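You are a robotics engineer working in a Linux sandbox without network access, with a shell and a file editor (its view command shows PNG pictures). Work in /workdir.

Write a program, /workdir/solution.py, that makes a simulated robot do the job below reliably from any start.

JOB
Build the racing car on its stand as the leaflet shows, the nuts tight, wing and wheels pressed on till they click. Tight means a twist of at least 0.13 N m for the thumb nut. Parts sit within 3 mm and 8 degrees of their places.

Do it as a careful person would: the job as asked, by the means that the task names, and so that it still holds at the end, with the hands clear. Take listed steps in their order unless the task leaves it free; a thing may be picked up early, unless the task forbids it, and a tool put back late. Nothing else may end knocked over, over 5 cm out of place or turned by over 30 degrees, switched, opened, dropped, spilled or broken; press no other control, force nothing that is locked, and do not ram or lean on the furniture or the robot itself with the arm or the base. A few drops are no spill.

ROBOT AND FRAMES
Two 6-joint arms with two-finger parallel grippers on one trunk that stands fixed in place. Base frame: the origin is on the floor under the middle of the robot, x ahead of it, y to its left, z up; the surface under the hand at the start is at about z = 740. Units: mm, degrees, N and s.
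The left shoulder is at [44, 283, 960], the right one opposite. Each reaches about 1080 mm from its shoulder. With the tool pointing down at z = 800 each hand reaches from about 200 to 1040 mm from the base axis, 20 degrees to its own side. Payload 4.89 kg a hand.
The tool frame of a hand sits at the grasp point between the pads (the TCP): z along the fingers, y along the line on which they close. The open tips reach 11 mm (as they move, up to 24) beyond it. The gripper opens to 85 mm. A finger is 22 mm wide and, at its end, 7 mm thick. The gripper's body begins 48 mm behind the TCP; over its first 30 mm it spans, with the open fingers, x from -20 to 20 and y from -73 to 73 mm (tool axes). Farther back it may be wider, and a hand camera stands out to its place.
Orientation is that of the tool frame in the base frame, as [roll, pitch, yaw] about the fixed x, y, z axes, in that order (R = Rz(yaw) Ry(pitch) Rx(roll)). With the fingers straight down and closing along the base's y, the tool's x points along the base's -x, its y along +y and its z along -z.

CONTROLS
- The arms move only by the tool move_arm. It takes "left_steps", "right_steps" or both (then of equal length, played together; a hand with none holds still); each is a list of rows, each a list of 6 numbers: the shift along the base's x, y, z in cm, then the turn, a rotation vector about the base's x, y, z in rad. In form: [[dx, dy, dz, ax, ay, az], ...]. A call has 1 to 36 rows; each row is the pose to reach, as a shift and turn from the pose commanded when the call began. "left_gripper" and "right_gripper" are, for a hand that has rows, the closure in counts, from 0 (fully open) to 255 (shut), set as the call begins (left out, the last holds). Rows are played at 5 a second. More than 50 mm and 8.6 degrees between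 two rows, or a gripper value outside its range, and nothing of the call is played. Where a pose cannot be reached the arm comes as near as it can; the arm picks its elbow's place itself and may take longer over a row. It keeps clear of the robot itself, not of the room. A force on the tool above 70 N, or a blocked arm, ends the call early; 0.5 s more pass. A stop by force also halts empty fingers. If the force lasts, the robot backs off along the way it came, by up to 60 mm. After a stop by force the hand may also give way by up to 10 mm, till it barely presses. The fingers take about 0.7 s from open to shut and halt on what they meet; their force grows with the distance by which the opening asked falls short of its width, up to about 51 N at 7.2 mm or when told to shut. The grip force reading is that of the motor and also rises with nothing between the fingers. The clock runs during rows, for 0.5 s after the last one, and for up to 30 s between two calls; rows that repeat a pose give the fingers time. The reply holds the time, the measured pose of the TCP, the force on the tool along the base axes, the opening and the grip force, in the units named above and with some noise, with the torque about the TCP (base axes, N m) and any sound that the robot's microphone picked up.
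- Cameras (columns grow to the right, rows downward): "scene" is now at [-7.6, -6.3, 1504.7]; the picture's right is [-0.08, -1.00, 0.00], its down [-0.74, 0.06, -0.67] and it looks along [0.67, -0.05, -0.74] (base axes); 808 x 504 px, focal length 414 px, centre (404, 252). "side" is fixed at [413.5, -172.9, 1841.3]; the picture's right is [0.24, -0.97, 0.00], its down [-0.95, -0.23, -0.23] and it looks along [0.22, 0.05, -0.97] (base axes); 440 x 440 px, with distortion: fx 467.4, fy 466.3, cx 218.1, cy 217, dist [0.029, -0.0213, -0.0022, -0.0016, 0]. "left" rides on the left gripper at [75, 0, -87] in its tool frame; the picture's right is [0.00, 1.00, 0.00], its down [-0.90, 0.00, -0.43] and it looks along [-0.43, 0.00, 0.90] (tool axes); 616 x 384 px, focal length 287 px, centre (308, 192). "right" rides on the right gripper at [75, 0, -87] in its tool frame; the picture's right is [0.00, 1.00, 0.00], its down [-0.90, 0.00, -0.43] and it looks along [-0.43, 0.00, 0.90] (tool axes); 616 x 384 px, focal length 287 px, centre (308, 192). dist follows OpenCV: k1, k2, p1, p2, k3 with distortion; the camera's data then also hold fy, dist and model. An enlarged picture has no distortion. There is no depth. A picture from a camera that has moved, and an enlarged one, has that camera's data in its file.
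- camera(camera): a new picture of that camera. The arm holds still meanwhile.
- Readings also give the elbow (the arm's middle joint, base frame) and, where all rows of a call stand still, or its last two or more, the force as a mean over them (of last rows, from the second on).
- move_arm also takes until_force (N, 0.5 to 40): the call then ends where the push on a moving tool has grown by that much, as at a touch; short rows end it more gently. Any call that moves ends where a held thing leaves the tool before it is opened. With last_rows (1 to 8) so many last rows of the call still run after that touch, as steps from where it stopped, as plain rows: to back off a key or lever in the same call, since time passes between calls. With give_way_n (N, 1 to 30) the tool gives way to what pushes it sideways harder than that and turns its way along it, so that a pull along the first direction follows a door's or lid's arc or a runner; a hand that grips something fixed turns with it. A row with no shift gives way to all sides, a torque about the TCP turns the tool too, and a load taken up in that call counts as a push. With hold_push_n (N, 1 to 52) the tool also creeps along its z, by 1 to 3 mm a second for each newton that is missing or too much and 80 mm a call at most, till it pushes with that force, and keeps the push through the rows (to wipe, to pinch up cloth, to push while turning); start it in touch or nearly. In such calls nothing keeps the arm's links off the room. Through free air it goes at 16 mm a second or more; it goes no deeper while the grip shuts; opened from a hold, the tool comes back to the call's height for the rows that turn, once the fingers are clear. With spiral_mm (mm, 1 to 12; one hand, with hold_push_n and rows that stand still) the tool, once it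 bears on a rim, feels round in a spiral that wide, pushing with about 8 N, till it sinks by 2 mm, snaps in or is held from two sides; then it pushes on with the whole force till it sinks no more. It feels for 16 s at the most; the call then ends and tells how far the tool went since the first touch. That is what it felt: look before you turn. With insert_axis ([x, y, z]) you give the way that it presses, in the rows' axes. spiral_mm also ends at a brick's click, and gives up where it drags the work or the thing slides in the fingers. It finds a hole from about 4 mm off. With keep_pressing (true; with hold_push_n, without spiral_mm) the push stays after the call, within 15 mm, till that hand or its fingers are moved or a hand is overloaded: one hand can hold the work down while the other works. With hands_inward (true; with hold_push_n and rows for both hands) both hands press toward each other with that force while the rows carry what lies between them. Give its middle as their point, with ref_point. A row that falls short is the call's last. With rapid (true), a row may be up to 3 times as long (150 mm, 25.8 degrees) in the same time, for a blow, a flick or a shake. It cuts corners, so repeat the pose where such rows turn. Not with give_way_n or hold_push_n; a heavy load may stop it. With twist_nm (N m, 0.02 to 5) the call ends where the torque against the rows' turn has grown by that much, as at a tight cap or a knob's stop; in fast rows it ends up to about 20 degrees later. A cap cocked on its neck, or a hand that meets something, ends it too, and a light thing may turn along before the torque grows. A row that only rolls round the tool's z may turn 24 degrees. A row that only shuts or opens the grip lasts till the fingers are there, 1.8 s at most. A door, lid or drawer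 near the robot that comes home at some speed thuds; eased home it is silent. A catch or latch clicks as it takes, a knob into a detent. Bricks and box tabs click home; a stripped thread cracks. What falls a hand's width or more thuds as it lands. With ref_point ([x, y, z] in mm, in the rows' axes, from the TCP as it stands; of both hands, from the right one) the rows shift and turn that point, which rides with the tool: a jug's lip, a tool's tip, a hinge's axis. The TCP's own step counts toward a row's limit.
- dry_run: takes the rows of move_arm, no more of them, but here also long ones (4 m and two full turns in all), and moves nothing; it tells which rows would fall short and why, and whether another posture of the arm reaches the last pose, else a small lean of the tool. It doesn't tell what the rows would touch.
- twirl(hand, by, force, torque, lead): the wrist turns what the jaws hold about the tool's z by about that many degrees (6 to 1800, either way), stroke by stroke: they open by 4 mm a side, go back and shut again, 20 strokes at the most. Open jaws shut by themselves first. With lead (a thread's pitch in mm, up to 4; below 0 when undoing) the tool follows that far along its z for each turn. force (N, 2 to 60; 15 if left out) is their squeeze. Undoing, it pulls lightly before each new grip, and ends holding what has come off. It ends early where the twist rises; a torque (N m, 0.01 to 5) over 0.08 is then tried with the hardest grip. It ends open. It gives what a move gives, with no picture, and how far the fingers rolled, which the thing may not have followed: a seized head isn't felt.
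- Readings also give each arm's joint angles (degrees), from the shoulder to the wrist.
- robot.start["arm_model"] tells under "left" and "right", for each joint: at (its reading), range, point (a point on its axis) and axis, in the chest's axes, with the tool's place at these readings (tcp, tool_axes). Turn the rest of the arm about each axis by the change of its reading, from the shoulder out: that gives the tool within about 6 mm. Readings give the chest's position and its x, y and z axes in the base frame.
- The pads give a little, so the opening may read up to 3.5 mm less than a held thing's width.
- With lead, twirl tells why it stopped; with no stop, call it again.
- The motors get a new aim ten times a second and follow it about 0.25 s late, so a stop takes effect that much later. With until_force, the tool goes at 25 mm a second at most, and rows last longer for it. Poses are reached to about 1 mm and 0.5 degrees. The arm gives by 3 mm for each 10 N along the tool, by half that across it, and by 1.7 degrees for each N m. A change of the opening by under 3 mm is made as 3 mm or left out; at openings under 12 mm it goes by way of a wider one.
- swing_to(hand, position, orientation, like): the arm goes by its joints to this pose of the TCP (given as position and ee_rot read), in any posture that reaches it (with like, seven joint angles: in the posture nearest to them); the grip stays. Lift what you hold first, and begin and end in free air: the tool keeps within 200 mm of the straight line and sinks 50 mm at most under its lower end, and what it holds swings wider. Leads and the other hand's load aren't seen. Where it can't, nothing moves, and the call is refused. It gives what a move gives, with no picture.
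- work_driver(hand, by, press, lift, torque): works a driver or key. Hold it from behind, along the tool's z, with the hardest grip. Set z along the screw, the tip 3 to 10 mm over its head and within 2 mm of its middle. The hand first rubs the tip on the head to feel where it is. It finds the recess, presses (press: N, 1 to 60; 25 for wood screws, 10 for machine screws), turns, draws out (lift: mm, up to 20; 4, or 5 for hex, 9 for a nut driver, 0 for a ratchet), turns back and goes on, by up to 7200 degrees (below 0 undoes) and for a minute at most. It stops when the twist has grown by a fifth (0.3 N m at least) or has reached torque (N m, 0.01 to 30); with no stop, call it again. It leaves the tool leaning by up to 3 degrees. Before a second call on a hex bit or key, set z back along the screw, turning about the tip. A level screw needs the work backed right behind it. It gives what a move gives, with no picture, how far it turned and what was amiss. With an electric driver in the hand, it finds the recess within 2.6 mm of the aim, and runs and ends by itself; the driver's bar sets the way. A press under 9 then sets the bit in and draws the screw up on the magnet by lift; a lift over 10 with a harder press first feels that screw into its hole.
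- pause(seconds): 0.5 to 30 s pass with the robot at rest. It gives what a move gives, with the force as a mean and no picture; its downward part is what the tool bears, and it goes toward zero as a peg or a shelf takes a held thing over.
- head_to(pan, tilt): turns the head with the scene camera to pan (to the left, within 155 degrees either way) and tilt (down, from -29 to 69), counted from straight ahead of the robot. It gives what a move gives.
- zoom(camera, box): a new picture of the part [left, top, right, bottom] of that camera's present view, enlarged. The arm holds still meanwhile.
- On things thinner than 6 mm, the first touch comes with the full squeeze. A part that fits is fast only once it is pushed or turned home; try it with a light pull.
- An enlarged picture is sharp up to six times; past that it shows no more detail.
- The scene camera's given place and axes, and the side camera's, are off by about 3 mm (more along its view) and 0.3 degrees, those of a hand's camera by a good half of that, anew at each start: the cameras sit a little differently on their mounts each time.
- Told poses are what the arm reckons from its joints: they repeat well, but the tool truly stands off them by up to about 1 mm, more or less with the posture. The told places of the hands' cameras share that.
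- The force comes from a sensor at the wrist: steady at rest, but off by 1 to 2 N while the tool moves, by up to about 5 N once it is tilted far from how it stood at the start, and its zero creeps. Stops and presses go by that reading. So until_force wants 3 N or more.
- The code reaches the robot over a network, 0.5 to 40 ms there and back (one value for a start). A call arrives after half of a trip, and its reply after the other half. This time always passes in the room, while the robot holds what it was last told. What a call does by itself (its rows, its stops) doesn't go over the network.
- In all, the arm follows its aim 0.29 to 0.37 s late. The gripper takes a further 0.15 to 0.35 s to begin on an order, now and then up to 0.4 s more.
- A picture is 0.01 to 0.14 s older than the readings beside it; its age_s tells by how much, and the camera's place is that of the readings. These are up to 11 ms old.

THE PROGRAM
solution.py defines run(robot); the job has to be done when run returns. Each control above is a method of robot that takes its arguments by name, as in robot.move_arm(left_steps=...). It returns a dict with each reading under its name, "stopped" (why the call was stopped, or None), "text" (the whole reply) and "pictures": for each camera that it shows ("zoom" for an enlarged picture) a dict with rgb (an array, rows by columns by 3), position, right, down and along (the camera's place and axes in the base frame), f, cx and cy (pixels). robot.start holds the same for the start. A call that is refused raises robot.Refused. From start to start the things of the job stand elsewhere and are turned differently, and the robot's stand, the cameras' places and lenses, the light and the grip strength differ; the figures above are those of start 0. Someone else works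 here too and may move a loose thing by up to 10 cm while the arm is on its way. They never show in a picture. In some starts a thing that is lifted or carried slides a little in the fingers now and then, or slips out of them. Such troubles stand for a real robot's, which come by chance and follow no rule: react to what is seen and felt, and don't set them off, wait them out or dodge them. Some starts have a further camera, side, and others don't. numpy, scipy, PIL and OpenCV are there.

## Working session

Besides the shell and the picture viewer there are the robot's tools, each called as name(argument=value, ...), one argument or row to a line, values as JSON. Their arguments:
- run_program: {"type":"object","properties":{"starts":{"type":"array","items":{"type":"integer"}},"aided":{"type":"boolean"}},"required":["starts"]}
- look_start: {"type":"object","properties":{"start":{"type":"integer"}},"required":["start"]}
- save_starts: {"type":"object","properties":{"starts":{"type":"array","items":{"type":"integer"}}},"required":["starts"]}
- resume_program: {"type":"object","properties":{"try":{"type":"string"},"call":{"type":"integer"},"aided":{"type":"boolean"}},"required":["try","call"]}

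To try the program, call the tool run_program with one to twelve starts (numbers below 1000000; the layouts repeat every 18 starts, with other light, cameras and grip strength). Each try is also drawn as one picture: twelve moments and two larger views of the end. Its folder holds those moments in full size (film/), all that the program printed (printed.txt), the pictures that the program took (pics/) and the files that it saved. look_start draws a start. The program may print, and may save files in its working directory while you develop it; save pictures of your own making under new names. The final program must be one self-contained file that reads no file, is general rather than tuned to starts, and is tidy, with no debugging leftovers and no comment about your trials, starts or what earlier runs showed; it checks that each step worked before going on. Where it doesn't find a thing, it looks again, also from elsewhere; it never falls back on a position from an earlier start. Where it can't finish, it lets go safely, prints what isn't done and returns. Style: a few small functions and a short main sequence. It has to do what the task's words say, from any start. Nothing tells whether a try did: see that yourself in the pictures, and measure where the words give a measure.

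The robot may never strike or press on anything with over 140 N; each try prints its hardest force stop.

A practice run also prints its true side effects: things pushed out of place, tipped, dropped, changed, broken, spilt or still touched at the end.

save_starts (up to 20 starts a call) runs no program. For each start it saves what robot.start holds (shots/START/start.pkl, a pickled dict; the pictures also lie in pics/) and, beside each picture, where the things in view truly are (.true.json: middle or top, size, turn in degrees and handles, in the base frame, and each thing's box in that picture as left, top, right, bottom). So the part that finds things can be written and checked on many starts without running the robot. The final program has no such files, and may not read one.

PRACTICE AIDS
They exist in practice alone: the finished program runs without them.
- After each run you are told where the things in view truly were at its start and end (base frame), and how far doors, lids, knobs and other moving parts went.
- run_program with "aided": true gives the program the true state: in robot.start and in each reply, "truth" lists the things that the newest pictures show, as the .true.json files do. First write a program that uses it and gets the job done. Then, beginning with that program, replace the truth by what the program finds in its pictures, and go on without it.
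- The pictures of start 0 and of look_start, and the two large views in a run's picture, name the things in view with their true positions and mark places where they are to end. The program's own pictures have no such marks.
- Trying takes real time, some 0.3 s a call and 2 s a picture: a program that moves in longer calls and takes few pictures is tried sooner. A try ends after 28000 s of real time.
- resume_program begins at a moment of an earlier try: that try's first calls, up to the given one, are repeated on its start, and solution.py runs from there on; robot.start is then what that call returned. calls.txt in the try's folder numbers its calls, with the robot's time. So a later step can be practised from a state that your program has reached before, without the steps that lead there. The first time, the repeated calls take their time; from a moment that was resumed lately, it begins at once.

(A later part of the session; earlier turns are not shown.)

```bash
cd /workdir && ls && wc -l src/* && cat src/h_steps*
```

```text
dev
pics
runs
shots
solution.py
src
start0
  176 src/a_geometry.py
  114 src/b_models.py
  324 src/c_vision.py
  176 src/d_motion.py
  133 src/e_parts.py
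  326 src/f_bench.py
  255 src/g_finding.py
  437 src/h_steps.py
 1941 total


# ---------------------------------------------------------------- taking and putting

def lies_as_known(bench, hand, thing):
    """Takes a last look before a grasp and corrects the thing's pose; False if it has moved or gone."""
    kind = thing.kind
    view, = hand.look(around(thing.middle, kind.model.reach + 15))
    view = view.behind(bench.blockers(thing))
    if len(view.visible(kind.model, thing.pose)) < 0.4 * len(view.behind([]).visible(kind.model, thing.pose)):
        return True
    score, pose = verdict([view], kind.model, kind.colour, thing.pose)
    distance, angle = apart(pose, thing.pose)
    if score < 0.62 * kind.plain or distance > 3.5 or angle > 6:
        return False
    thing.pose = pose
    return True


def pick(bench, thing, grasp):
    """Takes a thing, from where it lies or from the other hand, and draws it clear."""
    hand, giver, planned = grasp.hand, bench.other(grasp.hand), thing.pose
    bench.handled.add(thing.kind)
    bench.failed.append(grasp.tool)
    travel(bench, hand, grasp.way_out, grasp.width + 8)
    thing.sure = giver.load is thing or lies_as_known(bench, hand, thing)
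    if not thing.sure:
        raise Trouble(f"the {thing.kind.name} is no longer where it was")
    motion = thing.pose @ inverse(planned)
    hand.way_out, hand.width = motion @ grasp.way_out, grasp.width
    hand.move(hand.way_out)
    blocked = hand.feel(motion @ grasp.tool, 6, 4) and apart(hand.pose, motion @ grasp.tool)[0] > 2
    if not blocked:
        hand.grip(0)
    if blocked or not hand.holds():
        thing.sure = False
        hand.grip(grasp.width + 8)
        raise Trouble(f"the fingers missed the {thing.kind.name}")
    bench.failed.pop()
    hand.load, hand.hold = thing, grasp.hold @ shift(*(inverse(motion @ grasp.tool) @ hand.pose)[:3, 3] * (1, 0, 1))
    if giver.load is thing:
        let_go(bench, giver)
        park(bench, giver)
    elif thing is not bench.car:
        bench.fixtures += thing.holder()
        bench.loose.remove(thing)
    hand.draw_back()


def withdraw(bench, hand, opening):
    """Sets the fingers to an opening and draws them back from among things."""
    leave = way_out(hand, hand.aim, opening, bench.obstacles(hand))
    hand.load, hand.way_out = None, shift(z=55) @ hand.aim if leave is None else leave
    hand.grip(opening)
    hand.draw_back()


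def let_go(bench, hand):
    hand.load.pose = hand.carried().pose
    withdraw(bench, hand, max(hand.opening, hand.width + 4))


def put_down(bench, hand, goal):
    """Stands the hand's load on the table."""
    thing = hand.load
    travel(bench, hand, shift(z=30) @ goal @ hand.hold)
    sight_load(hand, hand.look(None))
    hand.way_out = hand.aim
    hand.move(shift(z=5) @ goal @ hand.hold)
    hand.feel(shift(z=-1.5) @ goal @ hand.hold, 3, 1)
    bench.leave(thing)
    let_go(bench, hand)
    thing.pose = goal


def plan_move(bench, thing):
    """A grasp that takes a thing to a free spot on the table, the right way up or nearer to that; or None."""
    kind = thing.kind
    rests = sorted((rest for rest, _ in kind.rests[bool(kind.holder):]), key=kind.tumbled)
    better = [rest for rest in rests if kind.tumbled(rest) < kind.tumbled(thing.pose) - 30]
    ways = [way for rest in better for way in (rest, *kind.leaning(rest))]
    same = max(rests, key=lambda rest: max((rest @ twin)[2, :3] @ thing.pose[2, :3] for twin in kind.twins))
    goals = chain(free_spots(bench, kind, ways, 16) if ways else [], free_spots(bench, kind, [same], 32))
    return plan_grasp(bench, thing, goals, [hand for hand in bench.hands if not hand.load])


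def set_aside(bench, thing):
    """Moves a thing to a free spot; returns False if it cannot be got at."""
    for hand in bench.hands:
        park(bench, hand)
    grasp = plan_move(bench, thing)
    if grasp:
        pick(bench, thing, grasp)
        put_down(bench, grasp.hand, grasp.goal)
    return bool(grasp)


def drag(bench, thing):
    """Draws a thing into the open under the shut finger tips; returns False if even they do not get at it."""
    plan = plan_drag(bench, thing)
    if plan:
        hand, way_in, tool, move = plan
        travel(bench, hand, way_in, 0)
        hand.way_out = hand.aim
        if not hand.feel(tool, 5, 4):
            hand.feel(shift(z=-7) @ tool, 4, 1)
        bench.handled.add(thing.kind)
        thing.pose, thing.sure = move @ thing.pose, False
        play(bench.robot, {hand: hand.line(move @ hand.aim, 4)})
        hand.move(shift(z=4) @ hand.aim)
        withdraw(bench, hand, 0)
    return bool(plan)


def hand_over(bench, thing, seat, takers):
    """Has one hand take a tumbled thing and the other take it from there; returns that grasp, or None."""
    for hand in bench.hands:
        park(bench, hand)
    spots = free_spots(bench, thing.kind, [thing.kind.rests[-1][0]], 1)
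    for spot, hand in product(spots, sorted(takers, key=lambda hand: hand.sign * thing.middle[1])):
        if grasps := plan_handover(bench, thing, bench.place(thing.kind, seat), hand, (*spot[:2, 3], TABLE + 120)):
            first, second = grasps
            pick(bench, thing, first)
            travel(bench, first.hand, first.goal @ first.hand.hold)
            sight_load(first.hand, first.hand.look(None))
            first.hand.move(first.goal @ first.hand.hold)
            thing.pose = first.goal
            pick(bench, thing, second)
            return second
    return None


def fetch(bench, kind, seat):
    """Takes a part in a grip with which it can go into its seat; returns the hand and the seat, turned to suit."""
    hands = [hand for hand in bench.hands if not hand.load and (kind is not wheel or hand.sign * seat[1, 3] > 0)]
    for _ in range(6):
        things = sorted(search(bench, kind), key=lambda thing: -hands[0].sign * thing.middle[1])
        for thing in things:
            if grasp := plan_grasp(bench, thing, [bench.place(kind, seat)], hands, seated=True):
                pick(bench, thing, grasp)
                return grasp.hand, inverse(bench.car.pose) @ grasp.goal
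        if kind.tumbled(things[0].pose) > 30 and (grasp := hand_over(bench, things[0], seat, hands)):
            return grasp.hand, inverse(bench.car.pose) @ grasp.goal
        neighbours = [other for other in bench.loose if other not in things and other.kind is not aerial
                      and collide(other.kind.model, other.pose, kind.model, things[0].pose, 45)]
        if not any(set_aside(bench, thing) for thing in (*things, *neighbours)) and not drag(bench, things[0]):
            break
    raise Trouble(f"the {kind.name} cannot be got at")


def off_seat(bench, hand, seat):
    """How far the hand's load stands out of its seat, and its offset to the side."""
    kind = hand.load.kind
    offset = (inverse(bench.place(kind, seat)) @ hand.carried().pose)[:3, 3]
    return -offset @ kind.inward, offset - offset @ kind.inward * np.array(kind.inward)


def insert(bench, hand, seat):
    """Leads the hand's load into its seat. Where it meets the rim, it feels round the spot at which it got deepest."""
    kind = hand.load.kind
    way, across = bench.place(kind, seat)[:3, :3] @ kind.inward, np.linalg.svd([kind.inward])[2][1:].T
    travel(bench, hand, outward(kind, bench.place(kind, seat), kind.travel + 12) @ hand.hold)
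    hand.way_out = hand.aim
    centre, least, misses = np.zeros(3), kind.travel - 1.5, 0
    for _ in range(30):
        sight_car(bench, hand, None, around(hand.carried().middle, kind.model.reach + 12))
        if bench.strapped() and bench.misplaced(25, 2.5):
            raise Trouble("the car stands askew")
        hand.idle_force = hand.force
        aside = centre + 0.35 * np.sqrt(misses) * across @ (np.cos(2.4 * misses), np.sin(2.4 * misses))
        hand.bring(outward(kind, bench.place(kind, seat), kind.travel + 2.5) @ shift(*aside), way)
        hand.feel(shift(*way * (off_seat(bench, hand, seat)[0] - kind.short + 0.3)) @ hand.aim, kind.push, 1)
        left, aside = off_seat(bench, hand, seat)
        if left < kind.short + 2:
            return
        centre, least, misses = (aside, left, 0) if left < least - 0.4 else (centre, least, misses + 1)
        hand.move(shift(*way * (left - kind.travel - 8)) @ hand.aim, 4)
    raise Trouble(f"the {kind.name} does not go in")


# ---------------------------------------------------------------- fastening

def screw_down(bench, hand, seat):
    """Turns the nut that the hand holds down its stud; returns whether it got tight."""
    centred = shift(z=3.5 + tip(hand.width)) @ turn("z", heading(hand.hold) + 180) @ DOWN
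    distance, angle = apart(hand.hold, centred)
    if distance > 1.2 or angle > 2.5:
        hand.grip(hand.width + 6)
        play(bench.robot, {hand: [outward(nut, bench.car.pose @ seat, nut.short) @ centred] * 3})
    upright, rolled = outward(nut, bench.car.pose @ seat, 1.5) @ centred, 0
    for _ in range(9):
        reply = bench.robot.twirl(hand=hand.side, by=720, force=15, torque=0.22, lead=0.7)
        hand.read(reply)
        hand.aim, rolled = hand.pose, rolled + reply["fingers rolled"]
        if reply["stopped"] and "twist" not in reply["stopped"]:
            break
        if reply["stopped"] and rolled > 1400:
            return True
        play(bench.robot, {hand: [upright] * 2})
    return False


def brace(bench, helper, kind, seat):
    """Sets a hand's shut fingers on the car to hold it down against a push on this seat; returns the way they push.

    The front gearbox balances a push on the wing. The strap's rib keeps the car between the cheeks of its stand, which
    take a push on a wheel.
    """
    lean = turn("x", -22 * helper.sign)
    if kind is wing:
        spot = shift(-97, 0, 67.4) @ lean @ DOWN @ shift(0, -7.5 * helper.sign)
    else:
        spot = shift(-14 - 0.16 * seat[0, 3], 24, 79.5) @ lean @ turn("z", -90 * helper.sign) @ DOWN @ shift(-10)
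    touch = bench.car.pose @ spot @ shift(z=-tip(0))
    way = -UP if kind is wing else touch[:3, 2]
    travel(bench, helper, shift(*-60 * way) @ touch, 0)
    helper.way_out = helper.aim
    if helper.feel(shift(*-6 * way) @ touch, 5, 4):
        raise Trouble(f"the {helper.side} hand met something over the car")
    helper.look()
    helper.idle_force = helper.force
    helper.feel(shift(*0.5 * way) @ touch, 3, 1)
    return way


def push_with(bench, ways, force):
    """Moves both hands by as much as their arms give, so that each pushes along its way with this force alone."""
    paths = {}
    for hand, way in ways.items():
        lacking, along = force * way + hand.force - hand.idle_force, hand.aim[:3, 2]
        step = 0.15 * (lacking + along * (along @ lacking))
        paths[hand] = [shift(*step - way * max(step @ way - 2, 0)) @ hand.aim] * 3
    play(bench.robot, paths)


def press_home(bench, hand, seat):
    """Presses the hand's load on till it clicks, while the other hand pushes as hard to keep the car on its stand."""
    kind, helper = hand.load.kind, bench.other(hand)
    ways = {hand: (bench.car.pose @ seat)[:3, :3] @ kind.inward, helper: brace(bench, helper, kind, seat)}
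    helper.clicked, starts = False, {each: each.pose for each in ways}
    for force in (4, 4, 5, *range(6, 58, 3)):
        push_with(bench, ways, force)
        strayed = any(apart(each.pose, starts[each])[0] > 9 for each in ways)
        if helper.clicked or strayed:
            break
    home = helper.clicked or not strayed and off_seat(bench, hand, seat)[0] < 2
    for share in (1, 0.5, *[0] * 8):
        push_with(bench, ways, share * force * (not strayed))
        if all(np.linalg.norm(each.force - each.idle_force) < 2.2 for each in ways):
            break
    helper.move(shift(*-5 * ways[helper]) @ helper.aim, 3)
    if not home:
        raise Trouble(f"the {kind.name} does not click home")


def shows_seated(bench, kind, seat, views, least):
    """Whether the views show a part in its seat, with at least this score."""
    place = bench.car.pose @ seat
    views = [view.behind(shape for shape in view.blockers if shape[0] is not kind.model) for view in views]
    score, pose = verdict(views, kind.model, kind.colour, place, (0.5, 0.5, 3, 3, 3, 2))
    move, spin = gap(place, pose)
    tilt = np.degrees(np.linalg.norm(np.cross(spin, place[:3, :3] @ kind.inward)))
    return score > least and np.linalg.norm(move) < 3 and tilt < 6 and way_round(views, kind.model, pose) is pose


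def sits(bench, kind, seat, hand=None):
    """Whether a part is seen in its seat: from where the hand is, or else from the two best sides."""
    thing = Thing(kind, bench.car.pose @ seat)
    if hand is None:
        hand, tool = viewpoint(bench, thing)
        travel(bench, hand, tool, WIDEST)
    if shows_seated(bench, kind, seat, sight_car(bench, hand, None, around(thing.middle, kind.model.reach + 15))[1:], 0.4):
        return True
    first = look_at(bench, thing)
    return shows_seated(bench, kind, seat, [first, look_at(bench, thing, [first])], 0.3)


def fit(bench, kind, seat):
    """Does one step of the leaflet, as far as it is still to do, and checks it."""
    hand, tight = None, True
    inspect(bench)
    if not bench.occupied(seat):
        if bench.strapped() and bench.misplaced(12, 1.6):
            straighten(bench)
        hand, seat = fetch(bench, kind, seat)
        insert(bench, hand, seat)
        if kind.snaps:
            press_home(bench, hand, seat)
        if kind is nut:
            tight = screw_down(bench, hand, seat)
        bench.fitted.append((kind, seat))
        let_go(bench, hand)
        bench.other(hand).draw_back()
    if not sits(bench, *bench.fitted[-1], hand):
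        bench.fitted.pop()
        raise Trouble(f"the {kind.name} does not sit in its place")
    if not tight:
        raise Hopeless("the thumb nut does not get tight")


def straighten(bench):
    """Sets the car back by its strap's rib to where it stood, if the work has shifted it."""
    hand, hold = bench.hands[1], shift(-14, 24, 71 + tip(11.6)) @ DOWN
    inspect(bench)
    for _ in range(5):
        travel(bench, hand, shift(z=60) @ bench.car.pose @ hold, 22)
        sight_car(bench, hand, None)
        if not bench.misplaced(1.2, 1.2):
            return
        hand.way_out = hand.aim
        if not hand.feel(bench.car.pose @ hold, 5, 4):
            hand.grip(0)
            lift = shift(z=4 * bench.misplaced(np.inf, 1.2))
            hand.move(lift @ hand.aim, 1)
            hand.move(lift @ bench.stand @ hold, 1)
            hand.move(bench.stand @ hold, 1)
            bench.car.pose, hand.way_out = bench.stand, shift(z=60) @ hand.aim
            hand.grip(22)
        hand.draw_back()
    raise Trouble("the car does not sit straight on its stand")


def fallen(bench, thing):
    """The pose in which a thing comes to rest if it falls straight down."""
    shapes = bench.shapes()
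    while thing.bottom > TABLE + 1 and not any(collide(thing.kind.model, thing.pose, *shape, -1) for shape in shapes):
        thing.pose = shift(z=-1.5) @ thing.pose
    return thing.pose


def recover(bench):
    """After a mishap, brings both hands clear and empty."""
    for hand in bench.hands:
        if hand.load and not hand.holds():
            hand.load.pose = fallen(bench, hand.carried())
            bench.leave(hand.load)
            hand.load = None
        elif hand.load:
            bench.tried.append((hand.load.kind, hand))
    for hand in sorted(bench.hands, key=lambda hand: hand.load is not None):
        hand.draw_back()
        if hand.load:
            kind = hand.load.kind
            rests = [rest for rest, _ in kind.rests[bool(kind.holder):]]
            spots = free_spots(bench, kind, chain(rests, *map(kind.leaning, rests)), 16)
            goals = (arrival(hand, kind, hand.hold, hand.width, spot, bench.obstacles(hand), False) for spot in spots)
            goal = next((goal for goal in goals if goal is not None), None)
            if goal is None:
                raise Trouble(f"there is no room to put the {kind.name} down")
            put_down(bench, hand, goal)


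def persist(bench, job, *details):
    """Does a job. After a mishap it tidies up and begins again; after several it doubts where the parts lie."""
    for attempt in range(8):
        try:
            if attempt:
                recover(bench)
            if attempt in (2, 5):
                for thing in bench.loose:
                    thing.sure = False
            return job(bench, *details)
        except (Trouble, bench.robot.Refused) as trouble:
            reason = str(trouble)
            print(f"Setback: {reason}.")
    raise Hopeless(reason)


def crowding(bench):
    """The loose things under the car's place or right beside it."""
    return [thing for thing in bench.loose
            if collide(thing.kind.model, thing.pose, CHASSIS, shift(z=-40) @ bench.stand, 20)]


def clear_stand(bench):
    """Finds all parts, and lifts the chassis off if some lie so far under it that no hand gets at them."""
    inspect(bench)
    if bench.car.holder():
        complete = survey(bench, 4)
        for hand in bench.hands:
            park(bench, hand)
        if complete and all(plan_move(bench, thing) for thing in crowding(bench)):
            return
        if not set_aside(bench, bench.car):
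            raise Trouble("the chassis cannot be lifted")
    survey(bench)
    while any(set_aside(bench, thing) for thing in crowding(bench)):
        inspect(bench)


def seat_chassis(bench):
    """Puts the chassis on its stand, unless it sits there."""
    inspect(bench)
    for slack, angle in ((5, 1.5), (5, 1.5), (12, 2.5), (12, 2.5)):
        if not bench.misplaced(slack, angle):
            return
        grasp = plan_grasp(bench, bench.car, [bench.stand], bench.hands, seated=True)
        if not grasp:
            break
        pick(bench, bench.car, grasp)
        insert(bench, grasp.hand, np.eye(4))
        let_go(bench, grasp.hand)
        sight_car(bench, grasp.hand, None)
    raise Trouble("the chassis cannot be set on its stand")


def unseated(bench):
    """Looks the whole car over; gives the steps whose parts are no longer in their seats."""
    first = look_at(bench, bench.car)
    views = first, look_at(bench, bench.car, [first])
    doubtful = [step for step in bench.fitted if not any(shows_seated(bench, *step, [view], 0.45) for view in views)]
    return [step for step in doubtful if not sits(bench, *step)]


def stand_back(bench):
    recover(bench)
    for hand in bench.hands:
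        park(bench, hand)


def run(robot):
    bench, steps = Bench(robot), list(STEPS)
    try:
        persist(bench, find_car)
        persist(bench, clear_stand)
        persist(bench, seat_chassis)
        while steps:
            persist(bench, fit, *steps[0])
            steps.pop(0)
        persist(bench, straighten)
        if steps := persist(bench, unseated):
            raise Hopeless("not every part has stayed in its place")
        print("The car is built.")
    except Hopeless as reason:
        print(f"Stopped because {reason}. Not done: {', '.join(kind.name for kind, _ in steps) or 'centring the car'}.")
    with suppress(Hopeless):
        persist(bench, stand_back)
```

```bash
cd /workdir && cat src/d_motion* && cat dev/build.py && cat dev/sub.py
```

```text
# ---------------------------------------------------------------- the arms

DOWN = turn("y", 180)


class Trouble(Exception):
    """A step did not go as planned."""


class Hopeless(Exception):
    """The job cannot be finished."""


def posture(sign, tool):
    """The centres of the wrist's housings and its roll angle at a pose of the tool, or None out of reach."""
    shoulder, wrist = np.array([60, 420 * sign, 960]), apply(tool, (0, 0, -242))
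    way = wrist - shoulder
    if np.hypot(*way[:2]) < 220:
        return None
    swing = np.arctan2(way[1], way[0]) + sign * np.arcsin(134 / np.hypot(*way[:2]))
    across = np.array([-np.sin(swing), np.cos(swing), 0])
    x, y, z = tool[:3, 2]
    link = np.array([-z * across[1], z * across[0], x * across[1] - y * across[0]])
    housing = wrist - 100 * unit(link)
    forearm = housing + 134 * sign * across
    roll = np.degrees(np.arctan2(link @ tool[:3, 1], -link @ tool[:3, 0]))
    if np.linalg.norm(link) < 0.45 or abs(roll) > 171 or not 230 < np.linalg.norm(forearm - shoulder) < 800:
        return None
    return np.array([wrist, housing, forearm]), roll


def straight(sign, start, goal, step):
    """Poses on the line to the goal, with the wrist rolling the way that its range allows; None out of reach."""
    relative = Rotation.from_matrix(start[:3, :3].T @ goal[:3, :3])
    quat = relative.as_quat(canonical=True)
    twist = 2 * np.arctan2(quat[2], quat[3])
    swing = (relative * Rotation.from_rotvec((0, 0, -twist))).as_rotvec()
    move = goal[:3, 3] - start[:3, 3]
    for roll in (twist, twist - np.copysign(2 * np.pi, twist)):
        count = int(max(np.linalg.norm(move) / step, np.hypot(np.linalg.norm(swing), roll) / 0.14)) + 1
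        poses = [shift(*move * k) @ start @ nudge([0, 0, 0, *swing * k]) @ nudge([0, 0, 0, 0, 0, roll * k])
                 for k in np.arange(1, count + 1) / count]
        postures = [posture(sign, pose) for pose in poses]
        before = posture(sign, start)
        if all(postures) and np.abs(np.diff([p[1] for p in [before or postures[0], *postures]])).max() < 90:
            return poses
    return None


def play(robot, paths, opening=None, **options):
    """Moves hands through poses that lie a row apart; returns the last reply."""
    for first in range(0, max(map(len, paths.values())), 36):
        for hand, poses in paths.items():
            steps = [gap(hand.aim, pose) for pose in poses[first:first + 36]]
            options[hand.side + "_steps"] = [np.r_[move / 10, spin].tolist() for move, spin in steps]
            if opening is not None:
                options[hand.side + "_gripper"] = int(round(255 * np.clip(1 - opening / WIDEST, 0, 1)))
        reply = robot.move_arm(**options)
        for hand, poses in paths.items():
            hand.aim = poses[first:first + 36][-1]
            hand.read(reply)
        if reply["stopped"]:
            break
    return reply


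class Hand:
    """One arm with its gripper and camera.

    `aim` is the commanded pose of the tool and `pose` the measured one. While it has a `load`, `hold` is the tool's
    pose in the frame of that thing. From among things, `way_out` is the free pose to draw back to.
    """

    def __init__(self, robot, side):
        self.robot, self.side, self.sign = robot, side, 1 if side == "left" else -1
        self.camera, self.mount = Camera(robot, side), CAMERA
        self.load = self.hold = self.width = self.way_out = self.idle_force = None
        self.clicked = False
        self.read(robot.start)
        self.aim = self.pose

    def read(self, reply):
        self.pose = shift(*reply[self.side + "_position"]) @ turn("xyz", reply[self.side + "_ee_rot"])
        self.opening = reply[self.side + "_opening"]
        self.force = np.array(reply.get(self.side + "_mean force", reply[self.side + "_contact_force"]))
        self.clicked |= any(sound in str(reply.get("heard")) for sound in ("snap", "click"))
        if reply.get("stopped"):
            self.aim = self.pose

    def holds(self):
        return self.width - min(7, self.width / 2) < self.opening < self.width + 3

    def check_load(self, reply):
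        if self.load and ("left the tool" in (reply["stopped"] or "") or not self.holds()):
            raise Trouble(f"the {self.load.kind.name} slipped out of the fingers")

    def follow(self, poses, opening=None):
        """Moves through poses in free air, and corrects the last one if need be."""
        for _ in range(2):
            reply = play(self.robot, {self: poses + poses[-1:]}, opening)
            self.check_load(reply)
            distance, angle = apart(self.pose, poses[-1])
            if reply["stopped"] or distance > 3 and np.linalg.norm(self.force) > 9:
                raise Trouble(f"the {self.side} arm met something")
            if distance < 3 and angle < 2:
                return
            self.aim = self.pose
            poses = self.line(poses[-1], 10)
        raise Trouble(f"the {self.side} arm did not arrive")

    def line(self, goal, step):
        poses = straight(self.sign, self.aim, goal, step)
        if poses is None:
            raise Trouble(f"the {self.side} arm cannot reach that far")
        return poses

    def move(self, goal, step=20):
        self.follow(self.line(goal, step))

    def feel(self, goal, force, step):
        """Moves gently to the goal; returns whether it touched something on the way."""
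        start, way = self.aim, unit(gap(self.aim, goal)[0])
        reply = play(self.robot, {self: self.line(goal, step)}, until_force=force)
        self.check_load(reply)
        if "on the row's line" in (reply["stopped"] or ""):
            self.aim = shift(*way * (way @ gap(start, self.pose)[0])) @ start
        return bool(reply["stopped"])

    def bring(self, goal, way):
        """Lines the load up with a pose near by, as seen along a way.

        The tool goes in steps of about a millimetre; what is left over is made up for by a slight tilt.
        """
        self.move(goal @ self.hold, 5)
        for _ in range(3):
            here = self.carried().pose
            miss = np.cross(way, np.cross(gap(here, goal)[0], way))
            steps, axis = np.where(np.abs(miss) > 0.8, miss, 0), self.pose[:3, 2]
            lever = axis @ gap(self.pose, here)[0]
            tilt = np.cross(axis, miss - steps) / lever
            if not steps.any() and np.linalg.norm(tilt) < max(0.2 / lever, 0.005):
                return
            self.move(shift(*steps) @ self.aim @ nudge([0, 0, 0, *tilt @ self.aim[:3, :3]]))

    def grip(self, opening):
        play(self.robot, {self: [self.aim] * 5}, opening)

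    def draw_back(self):
        if self.way_out is not None:
            self.move(self.way_out)
            self.way_out = None

    def look(self, *frames):
        """Lets the arm settle and takes a view for each frame of points, a whole picture for None."""
        self.read(self.robot.pause(seconds=0.5))
        if max(apart(self.aim, self.pose)) > 1.2:
            self.aim = self.pose
        return [self.camera.snap(self.pose @ self.mount, points) for points in frames]

    def calibrate(self):
        """Finds how the camera sits on its mount from where it sees the finger tips."""
        sights = []
        for opening in (12, 40, 85):
            self.grip(opening)
            view, = self.look(apply(self.pose, np.vstack([pads(85).corners, pads(12).corners])))
            sights.append((view, pads(self.opening), self.pose, False))
        self.mount = self.mount @ align(sights, self.pose, (0,) * 6, (2, 2, 3, 0.12, 0.15, 0.15))[1]

    def carried(self):
        return Thing(self.load.kind, self.pose @ inverse(self.hold))

    def shapes(self):
        carried = [(self.load.kind.model, self.carried().pose)] if self.load else []
        return [(gripper(round(self.opening)), self.pose), *carried]
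"""build.py [final | RUN CALL | -] [extra files]: concatenates src/*.py into solution.py (practice build unless 'final')"""
import sys, glob
args = sys.argv[1:] or ['-']
text = ''.join(open(f).read() for f in sorted(glob.glob('/workdir/src/?_*.py')))
if args[0] != 'final':
    wrap = open('/workdir/dev/wrap.py').read()
    if args[0] != '-':
        wrap = wrap.replace('STATE = None', f'STATE = ({args[0]!r}, {int(args[1])})'); args = args[1:]
    text += wrap + ''.join(open(f).read() for f in args[1:])
open('/workdir/solution.py', 'w').write(text); compile(text, 's', 'exec'); print('built', sys.argv[1:])
def sub(f,a,b):
    f=f if '/' in f else __import__('glob').glob(f'/workdir/src/{f}_*.py')[0]
    s=open(f).read(); assert s.count(a)==1,(f,s.count(a),a); open(f,'w').write(s.replace(a,b))
```

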